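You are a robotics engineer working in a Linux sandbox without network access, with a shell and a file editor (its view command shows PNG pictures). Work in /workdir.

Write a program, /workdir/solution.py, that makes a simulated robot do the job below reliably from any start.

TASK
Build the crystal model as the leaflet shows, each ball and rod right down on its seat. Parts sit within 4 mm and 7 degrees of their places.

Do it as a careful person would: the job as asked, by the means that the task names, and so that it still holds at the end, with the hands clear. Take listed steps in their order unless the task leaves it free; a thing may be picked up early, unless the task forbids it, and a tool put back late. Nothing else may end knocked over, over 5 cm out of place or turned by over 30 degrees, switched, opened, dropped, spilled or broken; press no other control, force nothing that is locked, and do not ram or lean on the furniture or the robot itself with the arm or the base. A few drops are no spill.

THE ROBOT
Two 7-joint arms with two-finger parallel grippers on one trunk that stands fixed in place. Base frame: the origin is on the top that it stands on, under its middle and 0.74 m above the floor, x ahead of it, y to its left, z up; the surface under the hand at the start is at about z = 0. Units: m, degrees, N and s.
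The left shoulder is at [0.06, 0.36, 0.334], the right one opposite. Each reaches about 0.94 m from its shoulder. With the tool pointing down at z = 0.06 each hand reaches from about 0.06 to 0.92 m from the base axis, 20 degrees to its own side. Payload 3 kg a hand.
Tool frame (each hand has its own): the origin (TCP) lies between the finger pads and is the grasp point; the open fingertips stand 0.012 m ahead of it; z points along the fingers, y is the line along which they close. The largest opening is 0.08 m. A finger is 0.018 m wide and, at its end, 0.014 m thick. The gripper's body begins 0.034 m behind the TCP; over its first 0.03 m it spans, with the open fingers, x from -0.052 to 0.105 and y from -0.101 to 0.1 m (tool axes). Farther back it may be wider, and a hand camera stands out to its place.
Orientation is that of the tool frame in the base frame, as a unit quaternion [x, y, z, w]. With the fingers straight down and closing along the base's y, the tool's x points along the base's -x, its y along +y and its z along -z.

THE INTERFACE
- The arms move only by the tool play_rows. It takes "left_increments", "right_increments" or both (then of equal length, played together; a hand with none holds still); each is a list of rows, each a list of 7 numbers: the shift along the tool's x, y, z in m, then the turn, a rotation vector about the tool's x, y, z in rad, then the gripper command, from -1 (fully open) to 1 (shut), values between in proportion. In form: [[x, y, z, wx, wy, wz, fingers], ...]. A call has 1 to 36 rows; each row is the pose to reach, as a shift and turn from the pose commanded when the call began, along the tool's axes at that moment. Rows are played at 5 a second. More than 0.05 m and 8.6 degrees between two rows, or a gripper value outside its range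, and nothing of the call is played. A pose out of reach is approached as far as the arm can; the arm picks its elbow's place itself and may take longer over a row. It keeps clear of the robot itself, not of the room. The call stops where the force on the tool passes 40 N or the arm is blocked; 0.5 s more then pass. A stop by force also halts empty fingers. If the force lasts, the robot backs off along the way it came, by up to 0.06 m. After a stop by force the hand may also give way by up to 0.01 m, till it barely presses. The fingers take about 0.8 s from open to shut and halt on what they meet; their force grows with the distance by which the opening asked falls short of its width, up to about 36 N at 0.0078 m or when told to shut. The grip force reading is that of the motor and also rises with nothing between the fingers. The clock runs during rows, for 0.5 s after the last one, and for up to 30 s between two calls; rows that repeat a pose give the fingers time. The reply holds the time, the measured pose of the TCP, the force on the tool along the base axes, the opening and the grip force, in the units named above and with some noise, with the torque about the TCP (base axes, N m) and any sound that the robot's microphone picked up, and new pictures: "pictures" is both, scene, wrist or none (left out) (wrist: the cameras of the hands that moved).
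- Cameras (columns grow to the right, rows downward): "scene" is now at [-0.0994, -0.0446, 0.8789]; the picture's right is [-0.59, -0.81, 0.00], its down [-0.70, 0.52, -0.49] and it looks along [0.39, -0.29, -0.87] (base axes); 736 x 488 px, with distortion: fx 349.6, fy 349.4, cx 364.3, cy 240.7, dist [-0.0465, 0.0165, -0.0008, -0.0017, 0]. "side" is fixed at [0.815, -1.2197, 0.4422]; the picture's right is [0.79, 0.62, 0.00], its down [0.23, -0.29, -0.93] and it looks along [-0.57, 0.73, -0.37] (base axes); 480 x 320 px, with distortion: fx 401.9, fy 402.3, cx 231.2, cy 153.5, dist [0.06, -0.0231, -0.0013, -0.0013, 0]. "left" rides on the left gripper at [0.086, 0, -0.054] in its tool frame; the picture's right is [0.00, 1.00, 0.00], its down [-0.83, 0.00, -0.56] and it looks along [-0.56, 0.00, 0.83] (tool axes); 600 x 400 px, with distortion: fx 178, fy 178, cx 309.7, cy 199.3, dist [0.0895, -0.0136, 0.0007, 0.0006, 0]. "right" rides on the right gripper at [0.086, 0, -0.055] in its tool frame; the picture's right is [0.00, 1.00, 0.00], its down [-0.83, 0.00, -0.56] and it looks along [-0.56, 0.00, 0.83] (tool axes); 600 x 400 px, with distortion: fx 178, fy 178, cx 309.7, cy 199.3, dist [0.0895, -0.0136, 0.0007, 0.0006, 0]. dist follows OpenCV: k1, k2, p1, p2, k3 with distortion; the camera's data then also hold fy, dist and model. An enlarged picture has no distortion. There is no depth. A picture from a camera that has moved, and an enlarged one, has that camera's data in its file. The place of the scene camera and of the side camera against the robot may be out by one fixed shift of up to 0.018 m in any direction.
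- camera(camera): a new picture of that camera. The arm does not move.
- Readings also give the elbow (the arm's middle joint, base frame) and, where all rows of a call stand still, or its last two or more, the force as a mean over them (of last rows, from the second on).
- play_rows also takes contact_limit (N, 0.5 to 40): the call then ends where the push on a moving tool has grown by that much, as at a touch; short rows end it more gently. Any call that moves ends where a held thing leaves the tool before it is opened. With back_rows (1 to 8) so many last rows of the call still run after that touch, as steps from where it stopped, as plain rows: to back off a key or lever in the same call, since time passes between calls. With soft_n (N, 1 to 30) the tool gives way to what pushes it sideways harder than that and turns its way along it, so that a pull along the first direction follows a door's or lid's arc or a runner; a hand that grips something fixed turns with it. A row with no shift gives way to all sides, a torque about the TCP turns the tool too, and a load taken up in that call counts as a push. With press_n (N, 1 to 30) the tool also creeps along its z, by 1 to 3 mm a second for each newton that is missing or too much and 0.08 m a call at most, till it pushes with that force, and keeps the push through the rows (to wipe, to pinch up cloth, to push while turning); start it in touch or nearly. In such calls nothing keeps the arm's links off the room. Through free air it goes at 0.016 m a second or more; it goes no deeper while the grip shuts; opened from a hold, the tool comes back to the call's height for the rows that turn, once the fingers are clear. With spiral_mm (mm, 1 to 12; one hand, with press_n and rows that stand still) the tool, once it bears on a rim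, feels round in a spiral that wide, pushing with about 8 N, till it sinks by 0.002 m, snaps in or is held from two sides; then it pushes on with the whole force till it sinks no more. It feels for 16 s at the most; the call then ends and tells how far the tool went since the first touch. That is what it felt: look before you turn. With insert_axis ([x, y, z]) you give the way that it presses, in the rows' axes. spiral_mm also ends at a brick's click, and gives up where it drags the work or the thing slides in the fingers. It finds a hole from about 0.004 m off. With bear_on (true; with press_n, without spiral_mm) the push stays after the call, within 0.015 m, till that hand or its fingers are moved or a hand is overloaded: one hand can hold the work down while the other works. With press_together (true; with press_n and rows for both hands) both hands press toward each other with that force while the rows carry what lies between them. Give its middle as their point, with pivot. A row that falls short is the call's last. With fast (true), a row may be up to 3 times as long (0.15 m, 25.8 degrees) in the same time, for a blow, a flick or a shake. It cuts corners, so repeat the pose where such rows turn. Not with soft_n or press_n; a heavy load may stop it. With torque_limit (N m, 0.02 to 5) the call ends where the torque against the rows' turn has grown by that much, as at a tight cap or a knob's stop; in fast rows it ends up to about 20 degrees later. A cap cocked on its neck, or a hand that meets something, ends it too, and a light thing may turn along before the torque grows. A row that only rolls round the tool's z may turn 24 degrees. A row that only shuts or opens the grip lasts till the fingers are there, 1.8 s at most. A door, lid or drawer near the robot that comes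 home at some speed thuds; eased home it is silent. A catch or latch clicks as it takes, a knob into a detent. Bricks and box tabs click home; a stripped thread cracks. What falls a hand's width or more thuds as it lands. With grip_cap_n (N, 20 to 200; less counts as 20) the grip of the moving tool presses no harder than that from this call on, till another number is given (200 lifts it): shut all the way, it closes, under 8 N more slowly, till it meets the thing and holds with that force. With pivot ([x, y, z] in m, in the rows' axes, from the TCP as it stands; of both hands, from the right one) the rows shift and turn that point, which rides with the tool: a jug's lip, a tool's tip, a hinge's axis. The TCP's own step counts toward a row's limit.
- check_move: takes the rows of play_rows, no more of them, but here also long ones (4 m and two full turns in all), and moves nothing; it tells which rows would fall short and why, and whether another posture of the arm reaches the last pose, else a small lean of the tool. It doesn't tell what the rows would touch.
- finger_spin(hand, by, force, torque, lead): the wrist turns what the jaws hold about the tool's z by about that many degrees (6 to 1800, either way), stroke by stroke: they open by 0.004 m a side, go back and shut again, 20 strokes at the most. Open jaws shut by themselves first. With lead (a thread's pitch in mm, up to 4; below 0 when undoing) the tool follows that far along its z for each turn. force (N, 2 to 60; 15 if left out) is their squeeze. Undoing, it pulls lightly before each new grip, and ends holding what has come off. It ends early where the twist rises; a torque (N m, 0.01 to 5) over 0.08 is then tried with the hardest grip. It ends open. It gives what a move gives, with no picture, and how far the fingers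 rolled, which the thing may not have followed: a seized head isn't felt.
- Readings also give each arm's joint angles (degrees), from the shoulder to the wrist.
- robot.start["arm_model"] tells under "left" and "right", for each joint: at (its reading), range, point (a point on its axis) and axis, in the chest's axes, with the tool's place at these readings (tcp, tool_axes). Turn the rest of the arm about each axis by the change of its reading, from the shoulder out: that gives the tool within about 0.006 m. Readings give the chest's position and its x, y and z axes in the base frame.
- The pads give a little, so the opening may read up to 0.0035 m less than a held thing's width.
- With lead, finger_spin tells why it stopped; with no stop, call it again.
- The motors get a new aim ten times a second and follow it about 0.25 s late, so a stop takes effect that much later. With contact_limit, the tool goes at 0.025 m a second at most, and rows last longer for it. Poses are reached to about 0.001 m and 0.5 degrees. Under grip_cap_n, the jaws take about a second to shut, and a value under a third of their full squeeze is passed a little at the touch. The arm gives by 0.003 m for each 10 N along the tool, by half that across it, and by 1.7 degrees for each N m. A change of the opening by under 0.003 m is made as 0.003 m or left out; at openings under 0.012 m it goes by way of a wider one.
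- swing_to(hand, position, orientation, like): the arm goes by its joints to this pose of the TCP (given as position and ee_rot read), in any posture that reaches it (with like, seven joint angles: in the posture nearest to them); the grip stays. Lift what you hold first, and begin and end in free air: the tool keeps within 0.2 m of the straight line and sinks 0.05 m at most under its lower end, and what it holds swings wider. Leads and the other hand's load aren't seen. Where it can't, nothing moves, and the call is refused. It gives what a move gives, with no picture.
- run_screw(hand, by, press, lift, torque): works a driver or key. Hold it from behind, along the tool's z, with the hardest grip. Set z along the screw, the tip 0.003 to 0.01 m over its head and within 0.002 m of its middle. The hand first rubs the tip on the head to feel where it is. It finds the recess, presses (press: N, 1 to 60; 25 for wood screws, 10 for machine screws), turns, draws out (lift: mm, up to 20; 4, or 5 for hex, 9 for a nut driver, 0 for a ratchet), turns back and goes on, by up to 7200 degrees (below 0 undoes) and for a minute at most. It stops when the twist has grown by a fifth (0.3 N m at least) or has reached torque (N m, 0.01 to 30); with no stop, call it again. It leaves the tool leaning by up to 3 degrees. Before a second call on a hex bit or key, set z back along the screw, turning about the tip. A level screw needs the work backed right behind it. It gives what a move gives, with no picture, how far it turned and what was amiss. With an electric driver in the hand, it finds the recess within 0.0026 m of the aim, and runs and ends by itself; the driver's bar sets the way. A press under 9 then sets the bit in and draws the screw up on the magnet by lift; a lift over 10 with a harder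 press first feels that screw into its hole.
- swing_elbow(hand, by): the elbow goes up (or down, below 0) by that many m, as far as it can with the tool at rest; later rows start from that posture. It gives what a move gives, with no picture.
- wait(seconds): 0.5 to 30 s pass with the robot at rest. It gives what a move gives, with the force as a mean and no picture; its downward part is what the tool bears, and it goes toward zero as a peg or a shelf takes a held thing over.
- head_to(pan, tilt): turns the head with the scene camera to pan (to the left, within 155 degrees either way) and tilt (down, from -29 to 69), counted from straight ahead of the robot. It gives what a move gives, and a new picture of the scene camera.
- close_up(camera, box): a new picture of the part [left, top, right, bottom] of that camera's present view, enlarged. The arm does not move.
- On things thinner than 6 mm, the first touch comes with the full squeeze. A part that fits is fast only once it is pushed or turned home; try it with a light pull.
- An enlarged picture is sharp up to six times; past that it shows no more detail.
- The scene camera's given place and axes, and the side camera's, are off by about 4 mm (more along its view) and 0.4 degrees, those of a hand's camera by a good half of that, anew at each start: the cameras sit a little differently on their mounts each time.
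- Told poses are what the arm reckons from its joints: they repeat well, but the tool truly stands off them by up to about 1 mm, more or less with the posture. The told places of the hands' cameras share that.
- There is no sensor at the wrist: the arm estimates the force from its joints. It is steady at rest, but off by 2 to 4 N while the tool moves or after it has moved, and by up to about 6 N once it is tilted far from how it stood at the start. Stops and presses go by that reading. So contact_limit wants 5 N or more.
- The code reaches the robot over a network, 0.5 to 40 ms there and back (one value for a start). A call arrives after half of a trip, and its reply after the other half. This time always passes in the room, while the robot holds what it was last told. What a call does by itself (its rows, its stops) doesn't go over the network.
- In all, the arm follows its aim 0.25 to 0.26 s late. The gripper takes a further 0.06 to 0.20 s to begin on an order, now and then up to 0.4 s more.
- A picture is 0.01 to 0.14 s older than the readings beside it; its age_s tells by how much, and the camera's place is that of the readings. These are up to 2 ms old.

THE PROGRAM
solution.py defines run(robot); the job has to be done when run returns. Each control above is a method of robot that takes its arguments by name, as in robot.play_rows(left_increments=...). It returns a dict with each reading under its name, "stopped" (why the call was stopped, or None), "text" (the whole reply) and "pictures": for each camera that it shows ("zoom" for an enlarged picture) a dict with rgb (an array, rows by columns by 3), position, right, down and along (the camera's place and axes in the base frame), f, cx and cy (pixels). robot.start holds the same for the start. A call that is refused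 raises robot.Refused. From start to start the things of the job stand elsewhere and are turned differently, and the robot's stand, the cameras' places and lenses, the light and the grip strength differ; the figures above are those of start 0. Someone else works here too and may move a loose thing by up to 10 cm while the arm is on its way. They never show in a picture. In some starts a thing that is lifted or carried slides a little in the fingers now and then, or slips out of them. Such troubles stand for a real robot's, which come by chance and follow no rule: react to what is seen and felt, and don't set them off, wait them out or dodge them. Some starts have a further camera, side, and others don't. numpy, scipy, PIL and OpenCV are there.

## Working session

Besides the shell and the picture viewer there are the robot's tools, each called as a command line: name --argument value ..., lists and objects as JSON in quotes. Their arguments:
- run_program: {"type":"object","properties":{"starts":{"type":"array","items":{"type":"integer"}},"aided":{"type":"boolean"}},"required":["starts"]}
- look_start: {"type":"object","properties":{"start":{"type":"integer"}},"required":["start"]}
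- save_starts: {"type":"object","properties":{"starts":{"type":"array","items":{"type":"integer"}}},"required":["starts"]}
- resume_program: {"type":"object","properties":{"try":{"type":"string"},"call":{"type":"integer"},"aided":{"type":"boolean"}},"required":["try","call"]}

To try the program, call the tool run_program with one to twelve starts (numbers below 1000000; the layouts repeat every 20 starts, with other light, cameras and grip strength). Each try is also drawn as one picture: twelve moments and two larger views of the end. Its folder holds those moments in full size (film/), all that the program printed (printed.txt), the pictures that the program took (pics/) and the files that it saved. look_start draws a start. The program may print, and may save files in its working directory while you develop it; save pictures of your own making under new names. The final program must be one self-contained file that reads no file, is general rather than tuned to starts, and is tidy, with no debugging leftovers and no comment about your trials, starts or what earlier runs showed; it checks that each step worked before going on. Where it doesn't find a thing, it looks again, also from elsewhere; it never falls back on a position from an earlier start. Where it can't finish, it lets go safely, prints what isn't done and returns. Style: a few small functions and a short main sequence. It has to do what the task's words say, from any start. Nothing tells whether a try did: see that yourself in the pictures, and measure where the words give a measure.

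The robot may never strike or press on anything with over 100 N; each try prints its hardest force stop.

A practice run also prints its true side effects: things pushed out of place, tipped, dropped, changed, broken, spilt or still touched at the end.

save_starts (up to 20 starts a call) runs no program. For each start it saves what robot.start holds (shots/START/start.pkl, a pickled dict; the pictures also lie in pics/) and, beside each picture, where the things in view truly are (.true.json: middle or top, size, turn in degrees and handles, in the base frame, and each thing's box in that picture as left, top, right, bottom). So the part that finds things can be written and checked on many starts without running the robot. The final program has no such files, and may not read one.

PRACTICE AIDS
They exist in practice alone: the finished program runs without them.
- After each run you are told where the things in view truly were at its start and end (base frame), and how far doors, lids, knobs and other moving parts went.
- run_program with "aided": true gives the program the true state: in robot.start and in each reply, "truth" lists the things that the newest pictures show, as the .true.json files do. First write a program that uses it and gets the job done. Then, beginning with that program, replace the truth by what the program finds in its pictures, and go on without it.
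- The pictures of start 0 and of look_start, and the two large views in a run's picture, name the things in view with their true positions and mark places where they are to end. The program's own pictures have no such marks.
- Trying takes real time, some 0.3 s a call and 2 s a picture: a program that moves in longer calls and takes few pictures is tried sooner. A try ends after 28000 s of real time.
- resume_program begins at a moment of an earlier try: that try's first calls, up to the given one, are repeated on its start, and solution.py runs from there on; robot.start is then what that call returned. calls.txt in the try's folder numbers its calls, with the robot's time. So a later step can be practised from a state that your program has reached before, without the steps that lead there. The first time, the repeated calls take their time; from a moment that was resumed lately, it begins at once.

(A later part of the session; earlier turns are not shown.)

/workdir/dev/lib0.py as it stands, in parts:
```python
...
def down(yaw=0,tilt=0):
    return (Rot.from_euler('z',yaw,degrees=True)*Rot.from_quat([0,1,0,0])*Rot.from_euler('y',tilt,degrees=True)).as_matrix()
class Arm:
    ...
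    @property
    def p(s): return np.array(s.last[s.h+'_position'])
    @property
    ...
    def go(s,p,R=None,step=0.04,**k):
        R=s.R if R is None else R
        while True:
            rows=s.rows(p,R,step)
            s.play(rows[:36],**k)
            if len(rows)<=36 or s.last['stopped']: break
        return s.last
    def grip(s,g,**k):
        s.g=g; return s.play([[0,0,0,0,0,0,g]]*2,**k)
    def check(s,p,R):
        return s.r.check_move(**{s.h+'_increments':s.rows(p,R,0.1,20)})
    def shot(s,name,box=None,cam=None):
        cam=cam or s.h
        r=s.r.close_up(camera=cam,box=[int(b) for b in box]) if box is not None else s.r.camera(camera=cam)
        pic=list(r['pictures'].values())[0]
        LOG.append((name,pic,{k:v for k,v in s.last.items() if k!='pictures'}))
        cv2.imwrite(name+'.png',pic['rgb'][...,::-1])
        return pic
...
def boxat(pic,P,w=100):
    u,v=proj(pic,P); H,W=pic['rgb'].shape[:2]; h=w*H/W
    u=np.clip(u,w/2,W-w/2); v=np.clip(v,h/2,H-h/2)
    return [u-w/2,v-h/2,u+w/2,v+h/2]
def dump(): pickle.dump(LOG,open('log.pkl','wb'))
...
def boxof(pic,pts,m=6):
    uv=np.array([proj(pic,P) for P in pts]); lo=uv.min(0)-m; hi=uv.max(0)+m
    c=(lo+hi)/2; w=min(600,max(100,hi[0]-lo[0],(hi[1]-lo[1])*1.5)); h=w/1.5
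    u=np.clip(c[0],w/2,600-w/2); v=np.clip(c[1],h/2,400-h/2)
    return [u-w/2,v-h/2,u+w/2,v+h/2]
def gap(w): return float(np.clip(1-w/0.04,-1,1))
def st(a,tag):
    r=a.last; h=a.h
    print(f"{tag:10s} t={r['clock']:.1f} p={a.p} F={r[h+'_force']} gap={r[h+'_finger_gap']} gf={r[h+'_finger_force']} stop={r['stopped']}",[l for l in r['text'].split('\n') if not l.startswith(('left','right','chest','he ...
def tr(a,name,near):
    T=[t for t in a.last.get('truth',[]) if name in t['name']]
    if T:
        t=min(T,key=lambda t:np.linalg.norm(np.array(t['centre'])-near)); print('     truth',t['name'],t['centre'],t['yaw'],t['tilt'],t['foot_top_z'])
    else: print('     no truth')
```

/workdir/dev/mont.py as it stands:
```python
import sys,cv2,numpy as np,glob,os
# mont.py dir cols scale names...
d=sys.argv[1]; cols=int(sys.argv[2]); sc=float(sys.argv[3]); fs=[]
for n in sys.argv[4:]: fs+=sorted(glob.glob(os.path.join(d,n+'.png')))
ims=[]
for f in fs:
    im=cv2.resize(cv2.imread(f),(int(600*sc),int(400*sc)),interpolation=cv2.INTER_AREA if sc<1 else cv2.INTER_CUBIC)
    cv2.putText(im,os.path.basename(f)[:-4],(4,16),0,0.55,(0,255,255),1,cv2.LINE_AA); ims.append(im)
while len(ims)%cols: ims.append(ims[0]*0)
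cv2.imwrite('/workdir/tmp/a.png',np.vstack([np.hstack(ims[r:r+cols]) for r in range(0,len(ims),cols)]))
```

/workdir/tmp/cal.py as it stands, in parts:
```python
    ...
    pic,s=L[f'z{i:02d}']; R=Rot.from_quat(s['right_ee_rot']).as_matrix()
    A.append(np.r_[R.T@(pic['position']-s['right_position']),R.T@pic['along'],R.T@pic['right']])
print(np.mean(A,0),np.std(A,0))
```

```bash
cd /workdir; cat runs/009_start5/printed.txt; python3 dev/mont.py runs/009_start5 4 0.8 ?b ?c ?d ?f
```

```text
at         t=9.2 p=[ 0.4527 -0.7169  0.0282] F=[-1.5, 0.0, 0.8] gap=0.05 gf=0.0 stop=None []
shut       t=10.5 p=[ 0.4526 -0.7169  0.028 ] F=[-1.7, 0.2, 0.9] gap=0.0353 gf=37.8 stop=None []
shut       t=11.5 p=[ 0.4526 -0.7169  0.028 ] F=[-1.8, 0.1, 1.0] gap=0.0353 gf=38.2 stop=None []
     truth green ball [0.453, -0.718, 0.025] 91.0 0 [0.008, 0.041]
lift       t=14.0 p=[ 0.4525 -0.7173  0.0581] F=[-1.6, -1.7, 0.4] gap=0.0353 gf=37.7 stop=None []
     truth green ball [0.453, -0.718, 0.054] 91.0 0 [0.038, 0.071]
hover      t=20.3 p=[ 0.3761 -0.5603  0.0656] F=[-0.7, -0.5, 1.8] gap=0.0353 gf=38.7 stop=None []
     truth green ball [0.377, -0.561, 0.062] 106.0 0 [0.046, 0.079]
down       t=22.4 p=[ 0.3762 -0.5606  0.0542] F=[-1.6, 0.1, 1.8] gap=0.0353 gf=37.9 stop=stopped in row 8 (right hand): the force on the tool changed by as much as was asked; the commanded pose now lies on the row's line, as far along as the tool got ["stopped in row 8 (right hand): the force on the tool changed by as much as was asked; the commanded pose now lies on the row's line, as far along as the tool got"]
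     truth green ball [0.377, -0.561, 0.051] 106.0 0 [0.034, 0.068]
wait       t=23.5 p=[ 0.3762 -0.5604  0.0541] F=[-1.4, 0.1, 1.8] gap=0.0353 gf=37.8 stop=None []
push       t=26.9 p=[ 0.3766 -0.5603  0.0437] F=[-1.6, 0.3, 3.8] gap=0.0353 gf=38.2 stop=stopped in row 14 (right hand): the force on the tool changed by as much as was asked; the commanded pose now lies on the row's line, as far along as the tool got ["stopped in row 14 (right hand): the force on the tool changed by as much as was asked; the commanded pose now lies on the row's line, as far along as the tool got"]
     truth green ball [0.377, -0.561, 0.041] 106.0 0 [0.024, 0.057]
wait       t=27.9 p=[ 0.3766 -0.5603  0.0437] F=[-0.6, -0.1, 2.8] gap=0.0353 gf=37.7 stop=None []
open       t=30.0 p=[ 0.3766 -0.5603  0.0437] F=[-0.5, -0.1, 3.0] gap=0.0493 gf=0.0 stop=None []
     truth green ball [0.377, -0.561, 0.041] 106.0 0 [0.024, 0.057]
     truth green ball [0.377, -0.561, 0.041] 106.0 0 [0.024, 0.057]
     truth crystal model base [0.306, -0.491, 0.018] 90.0 0 [0.0, 0.036]
at         t=40.3 p=[ 0.4546 -0.7717  0.0275] F=[-1.7, 0.8, 2.4] gap=0.0493 gf=0.1 stop=None []
shut       t=41.4 p=[ 0.4546 -0.7717  0.0273] F=[-1.7, 0.8, 2.2] gap=0.0333 gf=37.8 stop=None []
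shut       t=42.3 p=[ 0.4546 -0.7717  0.0273] F=[-1.7, 0.8, 2.3] gap=0.0333 gf=38.1 stop=None []
     truth red ball [0.454, -0.772, 0.025] 91.0 0 [0.008, 0.041]
lift       t=45.1 p=[ 0.4543 -0.7714  0.0574] F=[-2.7, 0.3, 2.5] gap=0.0333 gf=37.9 stop=None []
     truth red ball [0.454, -0.771, 0.055] 91.0 0 [0.038, 0.071]
hover      t=53.7 p=[ 0.3068 -0.4908  0.0652] F=[-1.7, 1.6, 1.5] gap=0.0333 gf=38.3 stop=None []
     truth red ball [0.306, -0.491, 0.063] 105.0 1 [0.046, 0.079]
down       t=57.0 p=[ 0.3071 -0.4912  0.0433] F=[-3.3, 1.2, 3.8] gap=0.0333 gf=37.7 stop=stopped in row 12 (right hand): the force on the tool changed by as much as was asked; the commanded pose now lies on the row's line, as far along as the tool got ["stopped in row 12 (right hand): the force on the tool changed by as much as was asked; the commanded pose now lies on the row's line, as far along as the tool got"]
     truth red ball [0.307, -0.491, 0.041] 106.0 0 [0.024, 0.057]
wait       t=58.0 p=[ 0.3072 -0.4912  0.0433] F=[-2.5, 2.0, 3.0] gap=0.0333 gf=38.2 stop=None []
push       t=59.2 p=[ 0.3072 -0.4912  0.0433] F=[-2.2, 0.5, 2.1] gap=0.0333 gf=37.7 stop=stopped in row 3 (right hand): the force on the tool changed by as much as was asked; the commanded pose now lies on the row's line, as far along as the tool got ["stopped in row 3 (right hand): the force on the tool changed by as much as was asked; the commanded pose now lies on the row's line, as far along as the tool got"]
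     truth red ball [0.307, -0.491, 0.041] 106.0 0 [0.024, 0.057]
wait       t=60.3 p=[ 0.3072 -0.4912  0.0433] F=[-2.1, 0.6, 2.1] gap=0.0333 gf=37.6 stop=None []
open       t=62.4 p=[ 0.3072 -0.4912  0.0433] F=[-2.1, 0.6, 2.1] gap=0.0504 gf=0.1 stop=None []
     truth red ball [0.307, -0.491, 0.041] 106.0 0 [0.024, 0.057]
     truth red ball [0.307, -0.491, 0.041] 106.0 0 [0.024, 0.057]
     truth crystal model base [0.306, -0.491, 0.018] 90.0 0 [0.0, 0.036]
at         t=70.3 p=[ 0.265  -0.3198  0.1119] F=[0.2, 0.6, 2.7] gap=0.0304 gf=0.1 stop=None []
shut       t=71.6 p=[ 0.265  -0.3198  0.1119] F=[0.3, 0.7, 2.8] gap=0.0101 gf=37.8 stop=None []
shut       t=72.5 p=[ 0.265  -0.3198  0.1119] F=[0.2, 0.7, 2.9] gap=0.0101 gf=38.2 stop=None []
     truth corner rod [0.265, -0.32, 0.075] 90.0 0 [0.007, 0.142]
lift       t=75.1 p=[ 0.2647 -0.3199  0.1426] F=[-1.7, 0.5, 0.7] gap=0.0101 gf=38.2 stop=None []
     truth corner rod [0.265, -0.32, 0.105] 90.0 0 [0.037, 0.173]
hover      t=81.6 p=[ 0.3761 -0.5607  0.1764] F=[-1.7, -0.9, 2.6] gap=0.0101 gf=38.1 stop=None []
     truth corner rod [0.376, -0.561, 0.139] 60.0 1 [0.071, 0.207]
down       t=85.2 p=[ 0.3769 -0.5601  0.1478] F=[-1.4, -0.5, 2.8] gap=0.0101 gf=38.4 stop=None []
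     truth corner rod [0.377, -0.56, 0.11] 60.0 0 [0.043, 0.178]
wait       t=86.3 p=[ 0.377  -0.5602  0.148 ] F=[-1.4, -0.5, 2.6] gap=0.0101 gf=38.1 stop=None []
push       t=88.0 p=[ 0.3765 -0.5608  0.1438] F=[-1.3, 0.0, 5.6] gap=0.0101 gf=38.1 stop=None []
     truth corner rod [0.377, -0.561, 0.107] 60.0 0 [0.039, 0.174]
wait       t=89.0 p=[ 0.3765 -0.5608  0.1438] F=[-1.1, -0.1, 5.7] gap=0.0101 gf=37.9 stop=None []
open       t=91.3 p=[ 0.3768 -0.561   0.1431] F=[-0.7, 1.2, 2.6] gap=0.0301 gf=0.1 stop=None []
     truth corner rod [0.377, -0.561, 0.107] 60.0 0 [0.039, 0.174]
     truth corner rod [0.377, -0.561, 0.107] 60.0 0 [0.039, 0.174]
     truth crystal model base [0.306, -0.491, 0.018] 90.0 0 [0.0, 0.036]
at         t=101.4 p=[ 0.3855 -0.32    0.1159] F=[-0.6, 1.1, 2.8] gap=0.05 gf=0.1 stop=None []
shut       t=103.0 p=[ 0.3855 -0.3199  0.1159] F=[-1.6, -0.1, 2.2] gap=0.0339 gf=38.1 stop=None []
shut       t=104.0 p=[ 0.3855 -0.3199  0.1159] F=[-1.7, -0.1, 2.1] gap=0.0339 gf=38.2 stop=None []
     truth stemmed red ball [0.385, -0.32, 0.073] 90.0 0 [0.013, 0.133]
lift       t=106.5 p=[ 0.3852 -0.32    0.1462] F=[-1.0, -3.0, 0.7] gap=0.0339 gf=38.0 stop=None []
     truth stemmed red ball [0.385, -0.32, 0.103] 90.0 0 [0.043, 0.163]
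hover      t=113.7 p=[ 0.3772 -0.4909  0.1398] F=[-1.8, -1.2, 5.4] gap=0.0339 gf=38.3 stop=None ['stops so far: 1, the hardest at 40 N']
     truth stemmed red ball [0.378, -0.491, 0.096] 0.0 0 [0.036, 0.156]
down       t=114.9 p=[ 0.3775 -0.4911  0.1395] F=[-0.8, 0.8, 3.1] gap=0.0339 gf=37.9 stop=stopped in row 3 (right hand): the force on the tool changed by as much as was asked; the commanded pose now lies on the row's line, as far along as the tool got ['stops so far: 1, the hardest at 40 N', "stopped in row 3 (right hand): the force on the tool changed by as much as was asked; the commanded pose now lies on the row's line, as far along as the tool got"]
     truth stemmed red ball [0.378, -0.491, 0.096] 0.0 0 [0.036, 0.156]
wait       t=116.0 p=[ 0.3769 -0.4909  0.1397] F=[-1.3, -0.2, 3.9] gap=0.0339 gf=37.8 stop=None ['stops so far: 1, the hardest at 40 N']
push       t=118.2 p=[ 0.378  -0.4909  0.1377] F=[-0.5, 0.0, 1.9] gap=0.0339 gf=37.8 stop=stopped in row 8 (right hand): the force on the tool changed by as much as was asked; the commanded pose now lies on the row's line, as far along as the tool got ['stops so far: 1, the hardest at 40 N', "stopped in row 8 (right hand): the force on the tool changed by as much as was asked; the commanded pose now lies on the row's line, as far along as the tool got"]
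     truth stemmed red ball [0.379, -0.492, 0.094] 0.0 2 [0.034, 0.155]
wait       t=119.2 p=[ 0.378  -0.4909  0.1377] F=[-0.5, 0.0, 0.8] gap=0.0339 gf=38.0 stop=None ['stops so far: 1, the hardest at 40 N']
open       t=121.3 p=[ 0.378  -0.4909  0.1377] F=[-0.5, 0.0, 0.3] gap=0.05 gf=0.0 stop=None ['stops so far: 1, the hardest at 40 N']
     truth stemmed red ball [0.336, -0.471, 0.033] -48.0 82 [0.006, 0.06]
     truth stemmed red ball [0.336, -0.471, 0.033] -48.0 82 [0.006, 0.06]
     truth crystal model base [0.306, -0.491, 0.018] 90.0 0 [0.0, 0.036]
```

View /workdir/tmp/a.png

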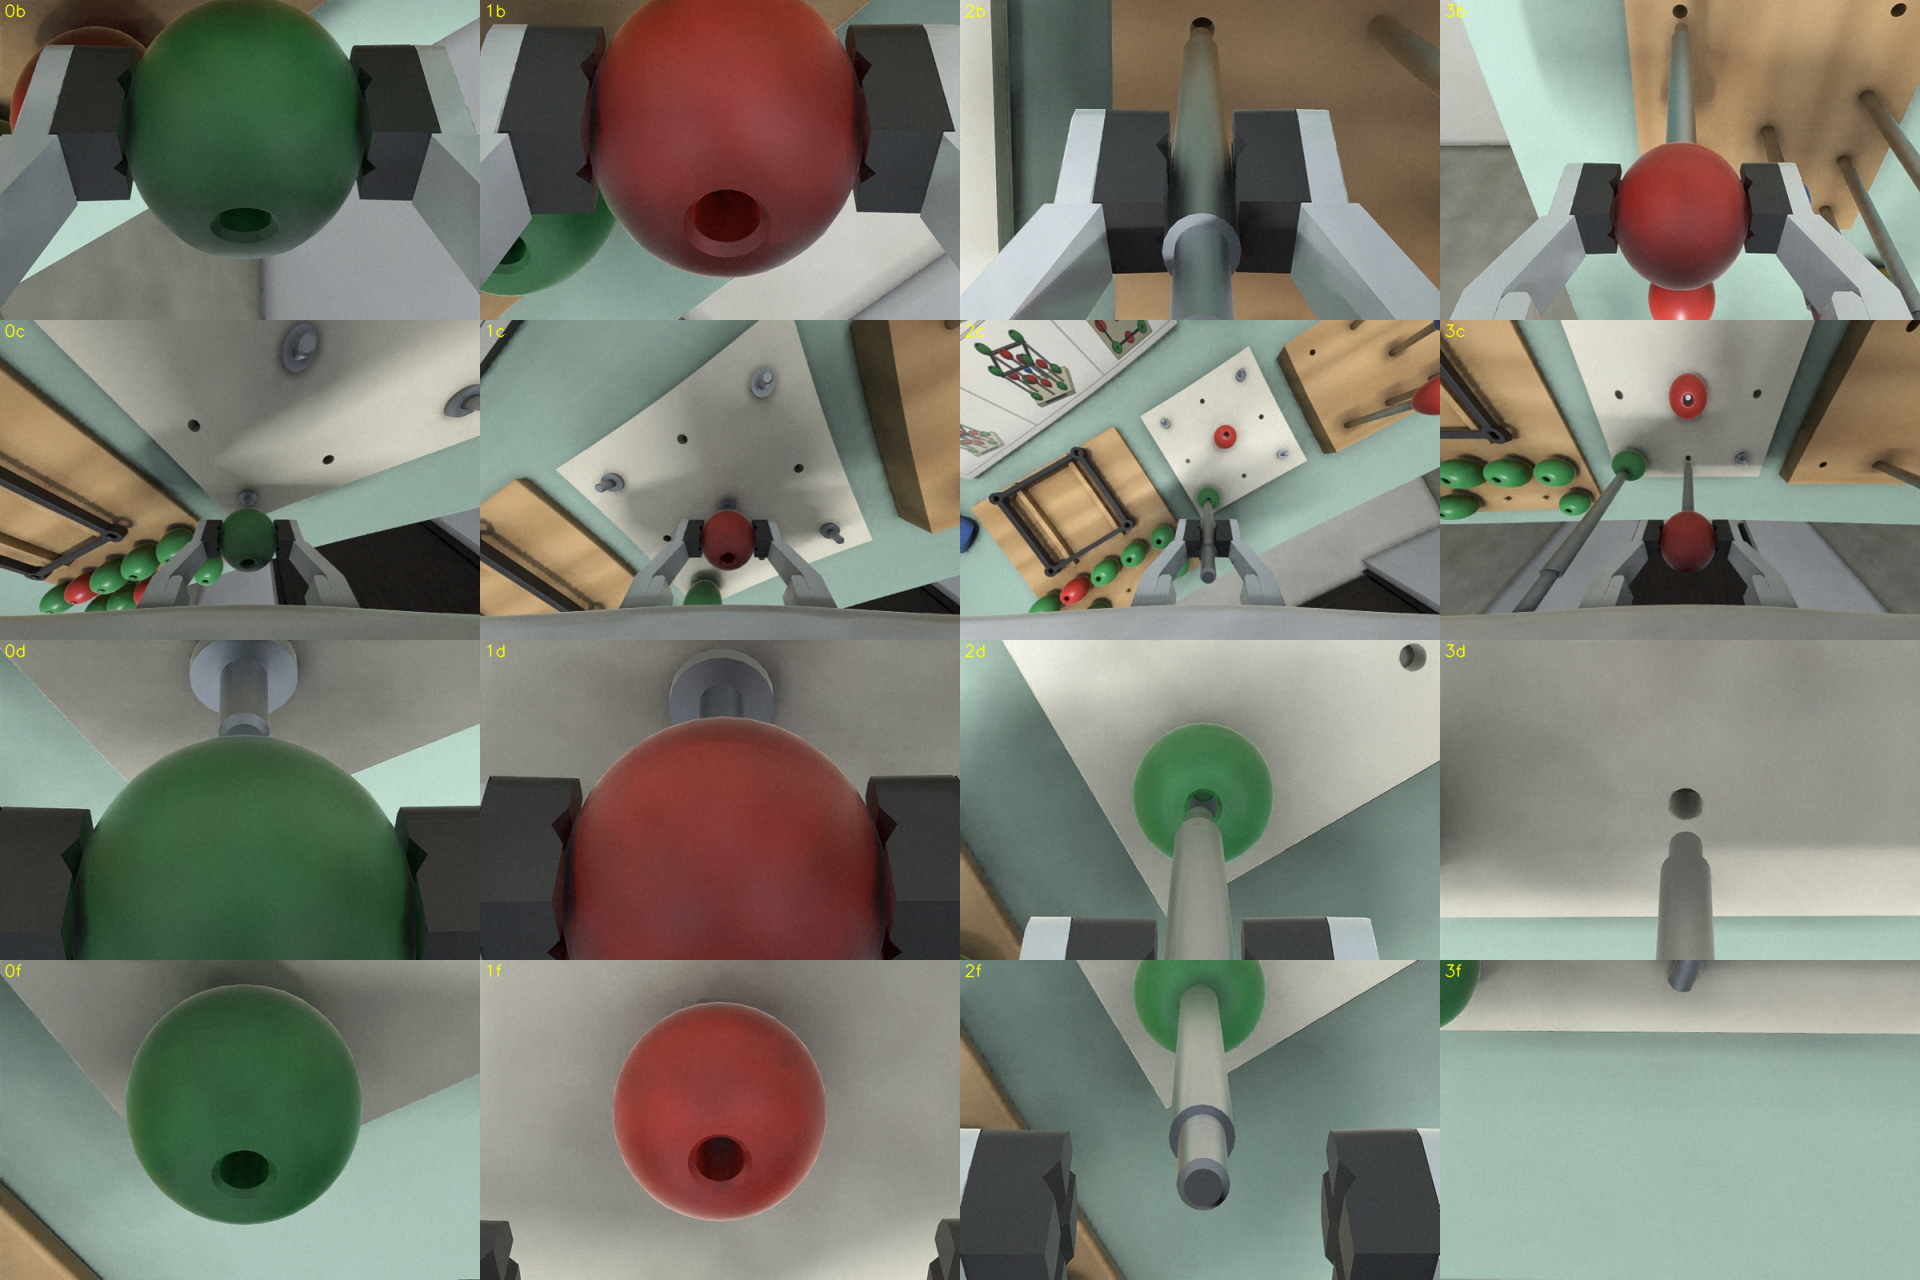

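```bash
cd /workdir; cat > dev/e6.py <<'EOF'
def run(robot):
    t0=time.time()
    a=Arm(robot); side=robot.start['pictures']['side']
    B=np.array([0.3067,-0.4907,0]); Z=np.array([0,0,1.])
    a.go([0.35,-0.70,0.30],down(-30))
    def go2(p,R=None): a.go(p,R); a.go(p,R)
    def show(tag,pts,R=None):
        P=np.array([0.58,-0.87,0.33]); a.go([0.45,-0.55,0.33]); go2(P,down(40) if R is None else R)
        for j,o in enumerate(pts): a.shot(f'{tag}{j}',boxat(side,P+o,80),'side')
        a.shot(f'{tag}all',boxat(side,P+[0,0,-0.04],260),'side')
        a.go([0.45,-0.55,0.33],down(0))
    # centre rod
    src=np.array([0.325,-0.23,0.118]); a.g=gap(0.03)
    a.go([0.36,-0.23,0.3],down(0)); a.go(src+0.1*Z); go2(src+0.04*Z,down(0)); go2(src,down(0)); a.grip(1); st(a,'centre')
    a.go(src+0.2*Z); p=a.shot('c_in'); a.shot('c_in1',boxof(p,[a.p+0.025*Z,a.p-0.115*Z])); a.shot('c_rack',boxof(p,[[0.23,-0.36,0.02],[0.23,-0.1,0.02],[0.42,-0.1,0.02]]))
    show('c',[[0,0,0],[0,0,-0.05],[0,0,-0.1]])
    a.go(src+0.2*Z,down(0)); go2(src+0.025*Z,down(0)); a.go(src-0.002*Z,down(0),step=0.002,contact_limit=10); st(a,'back'); a.grip(gap(0.03)); a.go(src+0.2*Z)
    # corner rod at several tilts
    src=np.array([0.265,-0.26,0.112])
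    for t in (8,15,22):
        R=down(80,t) if 0 else down(50,t)
        s2=src if t>10 else src+[0,0.0,0]
        c=a.check(s2,R)['text']; print(c[:100])
        if 'short' in c: continue
        a.go(s2+0.1*Z+[0.03,0,0],R); go2(s2+0.04*Z,R); go2(s2,R); a.grip(1); st(a,f'rod{t}'); tr(a,'corner',s2)
        a.go(s2+0.03*Z,step=0.005,pictures='wrist'); st(a,'up'); tr(a,'corner',s2)
        p=a.shot(f'r{t}'); a.shot(f'r{t}z',boxof(p,[a.p+0.03*Z,a.p-0.13*Z]))
        if t==22:
            a.go(s2+[0.03,0,0.2]); show('r',[[0,0,0],[0,0,-0.09]],down(40,22)); a.go(s2+[0.03,0,0.2],R); go2(s2+0.03*Z,R)
        a.go(s2-0.002*Z,R,step=0.002,contact_limit=10,pictures='wrist'); st(a,'back'); tr(a,'corner',s2); a.grip(gap(0.03)); a.go(s2+0.1*Z)
    # ball off-centre
    src=np.array([0.453,-0.717,0.0285]); R=down(-45); a.g=gap(0.05)
    a.go([0.4,-0.4,0.3],down(0)); a.go(src+0.2*Z,R)
    for dx in (0,0.003):
        s2=src+dx*R[:,0]
        go2(s2+0.04*Z,R); go2(s2,R); p=a.shot(f'b{dx}'); a.shot(f'b{dx}pre',boxof(p,[a.p+0.022*Z,a.p-0.024*Z],12)); a.grip(1); st(a,'ball'); a.go(s2+0.03*Z,step=0.005); a.shot(f'b{dx}post',boxof(p,[s2+0.022*Z,s2-0.024*Z],12))
        if dx==0: go2(s2,R); a.grip(gap(0.05))
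    a.go(src+0.25*Z)
    show('b',[[0,0,0]],down(130,-75))
    dump(); print(time.time()-t0,a.last['clock'])
EOF
cat dev/lib0.py dev/e6.py > solution.py
```

```text
(no output)
```

run_program --starts '[5]' --aided true

```text
start 5: the program ran to its end; ended at 109 s after 94 calls; force stops 0; side effects: cell ba2 is still touched; picture: runs/010_start5/film.png
truly, at the start (base frame, m): crystal model base middle [0.306, -0.491, 0.018], turned 90.0 degrees; green ball middle [0.457, -0.879, 0.025], turned 91.0 degrees; green ball middle [0.456, -0.825, 0.025], turned 91.0 degrees; green ball middle [0.453, -0.717, 0.025], turned 91.0 degrees; green ball middle [0.452, -0.663, 0.025], turned 91.0 degrees; green ball middle [0.402, -0.88, 0.025], turned 91.0 degrees; green ball middle [0.4, -0.772, 0.025], turned 91.0 degrees; green ball middle [0.398, -0.718, 0.025], turned 91.0 degrees; green ball middle [0.397, -0.664, 0.025], turned 91.0 degrees; red ball middle [0.455, -0.771, 0.025], turned 91.0 degrees; red ball middle [0.401, -0.826, 0.025], turned 91.0 degrees; square frame middle [0.282, -0.775, 0.021], turned 91.0 degrees; stemmed red ball middle [0.385, -0.32, 0.073], turned 90.0 degrees; corner rod middle [0.265, -0.32, 0.075], turned 90.0 degrees; stemmed red ball middle [0.385, -0.26, 0.073], turned 90.0 degrees; corner rod middle [0.265, -0.26, 0.075], turned 90.0 degrees
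truly, at the end (base frame, m): crystal model base middle [0.306, -0.491, 0.018], turned 90.0 degrees; green ball middle [0.457, -0.879, 0.025], turned 91.0 degrees; green ball middle [0.456, -0.825, 0.025], turned 91.0 degrees; green ball middle [0.454, -0.551, 0.325], turned 135.0 degrees; green ball middle [0.452, -0.663, 0.025], turned 91.0 degrees; green ball middle [0.402, -0.88, 0.025], turned 91.0 degrees; green ball middle [0.4, -0.772, 0.025], turned 91.0 degrees; green ball middle [0.398, -0.718, 0.025], turned 91.0 degrees; green ball middle [0.397, -0.664, 0.025], turned 91.0 degrees; red ball middle [0.455, -0.771, 0.025], turned 91.0 degrees; red ball middle [0.401, -0.826, 0.025], turned 91.0 degrees; square frame middle [0.282, -0.775, 0.021], turned 91.0 degrees; stemmed red ball middle [0.385, -0.32, 0.073], turned 90.0 degrees; corner rod middle [0.265, -0.32, 0.075], turned 90.0 degrees; stemmed red ball middle [0.385, -0.26, 0.073], turned 90.0 degrees; corner rod middle [0.265, -0.26, 0.075], turned 95.0 degrees
centre     t=11.3 p=[ 0.3247 -0.2304  0.1187] F=[-1.1, 0.8, 1.8] gap=0.0091 gf=38.7 stop=None []
back       t=29.5 p=[ 0.3259 -0.2305  0.1186] F=[-2.0, 0.7, 2.0] gap=0.0101 gf=38.1 stop=stopped in row 14 (right hand): the force on the tool changed by as much as was asked; the commanded pose now lies on the row's line, as far along as the tool got ["stopped in row 14 (right hand): the force on the tool changed by as much as was asked; the commanded pose now lies on the row's line, as far along as the tool got"]
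right hand would fall short: row 3 (row 3: joint 2, 4 at its end (1 is at the shoulder); short by 0.
every row is in reach
rod15      t=39.1 p=[ 0.2647 -0.2607  0.112 ] F=[-1.2, 0.7, 3.0] gap=0.0098 gf=38.1 stop=None []
     truth corner rod [0.265, -0.26, 0.075] 90.0 0 [0.007, 0.142]
up         t=41.0 p=[ 0.2653 -0.2598  0.1424] F=[-1.4, 0.2, 0.5] gap=0.0098 gf=38.4 stop=None []
     truth corner rod [0.266, -0.259, 0.105] 90.0 0 [0.038, 0.173]
back       t=45.4 p=[ 0.2649 -0.2599  0.1119] F=[-1.1, -0.1, 2.4] gap=0.0098 gf=38.4 stop=stopped in row 17 (right hand): the force on the tool changed by as much as was asked; the commanded pose now lies on the row's line, as far along as the tool got ["stopped in row 17 (right hand): the force on the tool changed by as much as was asked; the commanded pose now lies on the row's line, as far along as the tool got"]
     truth corner rod [0.265, -0.259, 0.075] 91.0 0 [0.007, 0.142]
every row is in reach
rod22      t=53.2 p=[ 0.2657 -0.26    0.1123] F=[0.6, 2.1, 2.3] gap=0.0098 gf=38.0 stop=None []
     truth corner rod [0.266, -0.26, 0.075] 91.0 0 [0.007, 0.142]
up         t=55.0 p=[ 0.265  -0.2601  0.1417] F=[-0.1, 0.0, 0.7] gap=0.0098 gf=37.9 stop=None []
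     truth corner rod [0.265, -0.26, 0.104] 92.0 0 [0.037, 0.172]
back       t=73.2 p=[ 0.2651 -0.2596  0.1122] F=[-0.1, -0.9, 8.3] gap=0.0095 gf=37.9 stop=None []
     truth corner rod [0.265, -0.26, 0.075] 94.0 1 [0.007, 0.142]
ball       t=86.5 p=[ 0.4524 -0.7175  0.0287] F=[-1.2, -0.2, 1.2] gap=0.0353 gf=37.8 stop=None []
ball       t=95.8 p=[ 0.4504 -0.7149  0.0288] F=[-1.4, -0.2, 2.4] gap=0.0353 gf=37.9 stop=None []
138.32854795455933 109.3
```

```bash
cd /workdir; cut -c1-170 runs/010_start5/printed.txt; python3 dev/mont.py runs/010_start5 4 0.8 c[0-2] call c_in1 c_rack r[01] rall r*z b*pre b*post b0
```

```text
centre     t=11.3 p=[ 0.3247 -0.2304  0.1187] F=[-1.1, 0.8, 1.8] gap=0.0091 gf=38.7 stop=None []
back       t=29.5 p=[ 0.3259 -0.2305  0.1186] F=[-2.0, 0.7, 2.0] gap=0.0101 gf=38.1 stop=stopped in row 14 (right hand): the force on the tool changed by as much as was a
right hand would fall short: row 3 (row 3: joint 2, 4 at its end (1 is at the shoulder); short by 0.
every row is in reach
rod15      t=39.1 p=[ 0.2647 -0.2607  0.112 ] F=[-1.2, 0.7, 3.0] gap=0.0098 gf=38.1 stop=None []
     truth corner rod [0.265, -0.26, 0.075] 90.0 0 [0.007, 0.142]
up         t=41.0 p=[ 0.2653 -0.2598  0.1424] F=[-1.4, 0.2, 0.5] gap=0.0098 gf=38.4 stop=None []
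     truth corner rod [0.266, -0.259, 0.105] 90.0 0 [0.038, 0.173]
back       t=45.4 p=[ 0.2649 -0.2599  0.1119] F=[-1.1, -0.1, 2.4] gap=0.0098 gf=38.4 stop=stopped in row 17 (right hand): the force on the tool changed by as much as was 
     truth corner rod [0.265, -0.259, 0.075] 91.0 0 [0.007, 0.142]
every row is in reach
rod22      t=53.2 p=[ 0.2657 -0.26    0.1123] F=[0.6, 2.1, 2.3] gap=0.0098 gf=38.0 stop=None []
     truth corner rod [0.266, -0.26, 0.075] 91.0 0 [0.007, 0.142]
up         t=55.0 p=[ 0.265  -0.2601  0.1417] F=[-0.1, 0.0, 0.7] gap=0.0098 gf=37.9 stop=None []
     truth corner rod [0.265, -0.26, 0.104] 92.0 0 [0.037, 0.172]
back       t=73.2 p=[ 0.2651 -0.2596  0.1122] F=[-0.1, -0.9, 8.3] gap=0.0095 gf=37.9 stop=None []
     truth corner rod [0.265, -0.26, 0.075] 94.0 1 [0.007, 0.142]
ball       t=86.5 p=[ 0.4524 -0.7175  0.0287] F=[-1.2, -0.2, 1.2] gap=0.0353 gf=37.8 stop=None []
ball       t=95.8 p=[ 0.4504 -0.7149  0.0288] F=[-1.4, -0.2, 2.4] gap=0.0353 gf=37.9 stop=None []
138.32854795455933 109.3
```

View /workdir/tmp/a.png

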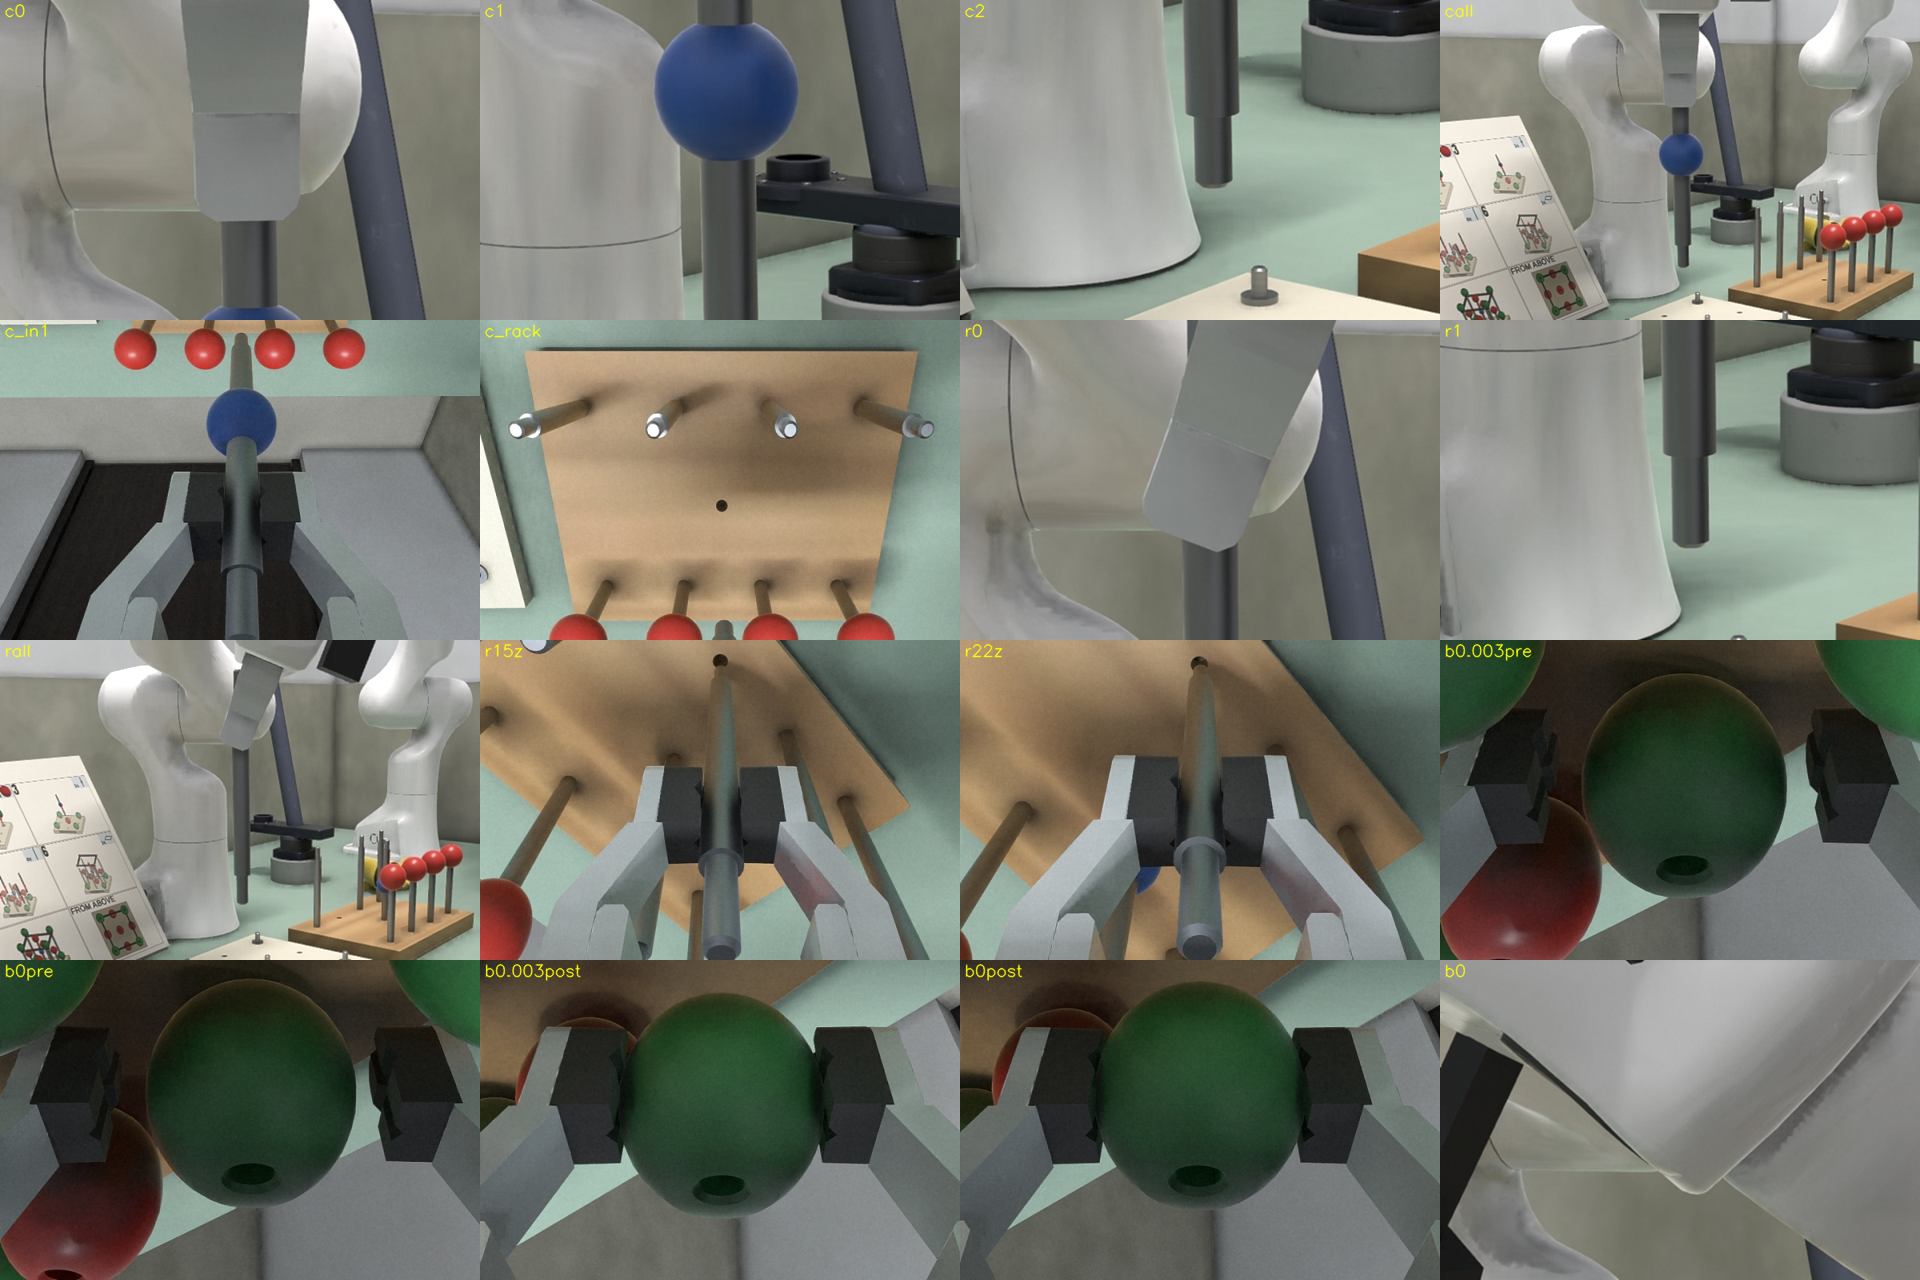

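```bash
cd /workdir; cat > tmp/m.py <<'EOF'
import sys; sys.path.insert(0,'dev')
from lib0 import *
L={n:(p,s) for n,p,s in pickle.load(open('runs/010_start5/log.pkl','rb'))}
out=[]
px=0.0001
def samp(p,W):
    d=W-p['position']; x=p['cx']+p['f']*(d@p['right'])/(d@p['along']); y=p['cy']+p['f']*(d@p['down'])/(d@p['along'])
    return cv2.remap(p['rgb'][...,::-1].copy(),x.astype('f4'),y.astype('f4'),cv2.INTER_CUBIC)
for ns in (('call','c0','c1','c2'),('rall','r0','r1')):
    im=None
    for n in ns:
        p,s=L[n]; P=np.array(s['right_position'])
        v=P-p['position']; u=np.cross(v,[0,0,1]); u/=np.linalg.norm(u)
        U,Z=np.meshgrid(np.arange(-0.035,0.02,px),np.arange(0.02,-0.125,-px))
        i2=samp(p,P+U[...,None]*u+Z[...,None]*[0,0,1])
        im=i2 if im is None else np.where(i2.sum(2,keepdims=True)>0,i2,im)
    for z in range(20,-125,-5):
        c=int(round((0.02-z/1000)/px)); cv2.line(im,(0,c),(60,c),(0,0,255),1); cv2.putText(im,str(z),(0,c),0,0.4,(0,0,255))
    out.append(im)
    g=cv2.GaussianBlur(im.astype('f4'),(0,0),1.5); 
    for z in (-20,-40,-42,-44,-70,-90,-100,-104):
        row=g[int((0.02-z/1000)/px)]; e=np.linalg.norm(np.gradient(row,axis=0),axis=1); e[:70]=0
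        pk=[i for i in range(1,len(e)-1) if e[i]>=e[i-1] and e[i]>e[i+1] and e[i]>8]; print(ns[0],z,np.array(pk)*0.1)
p,s=L['c_rack']
X,Y=np.meshgrid(np.arange(0.22,0.44,0.0003),np.arange(-0.36,-0.09,0.0003),indexing='ij')
im=samp(p,np.dstack([X,Y,X*0+0.025]))
for x in np.arange(0.22,0.44,0.01):
    c=int(round((x-0.22)/0.0003)); cv2.line(im,(0,c),(900,c),(255,160,0),1); cv2.putText(im,f'{x:.2f}',(0,c),0,0.4,(0,0,255))
for y in np.arange(-0.36,-0.09,0.02):
    c=int(round((y+0.36)/0.0003)); cv2.line(im,(c,0),(c,900),(255,160,0),1); cv2.putText(im,f'{y:.2f}',(c,20),0,0.4,(0,0,255))
im=np.vstack([im,np.zeros((out[0].shape[0]-im.shape[0],im.shape[1],3),'u1')])
cv2.imwrite('tmp/a.png',np.hstack(out+[im]))
EOF
python3 tmp/m.py
```

```text
call -20 [31.6 41.1]
call -40 [24.2 48.8]
call -42 [24.9 48.1]
call -44 [25.9 47. ]
call -70 [28.2 32.  41.7 54.7]
call -90 [32.  41.9]
call -100 [31.1 33.6 40.4]
call -104 [31.8 34.4 39.5]
rall -20 [40.9]
rall -40 [27.6 40.7]
rall -42 [27.5 40.7]
rall -44 [27.6 40.6]
rall -70 [27.8 31.3 41.  54.3]
rall -90 [32.7 39.5]
rall -100 [30.8 32.7 39.5]
rall -104 [31.5]
```

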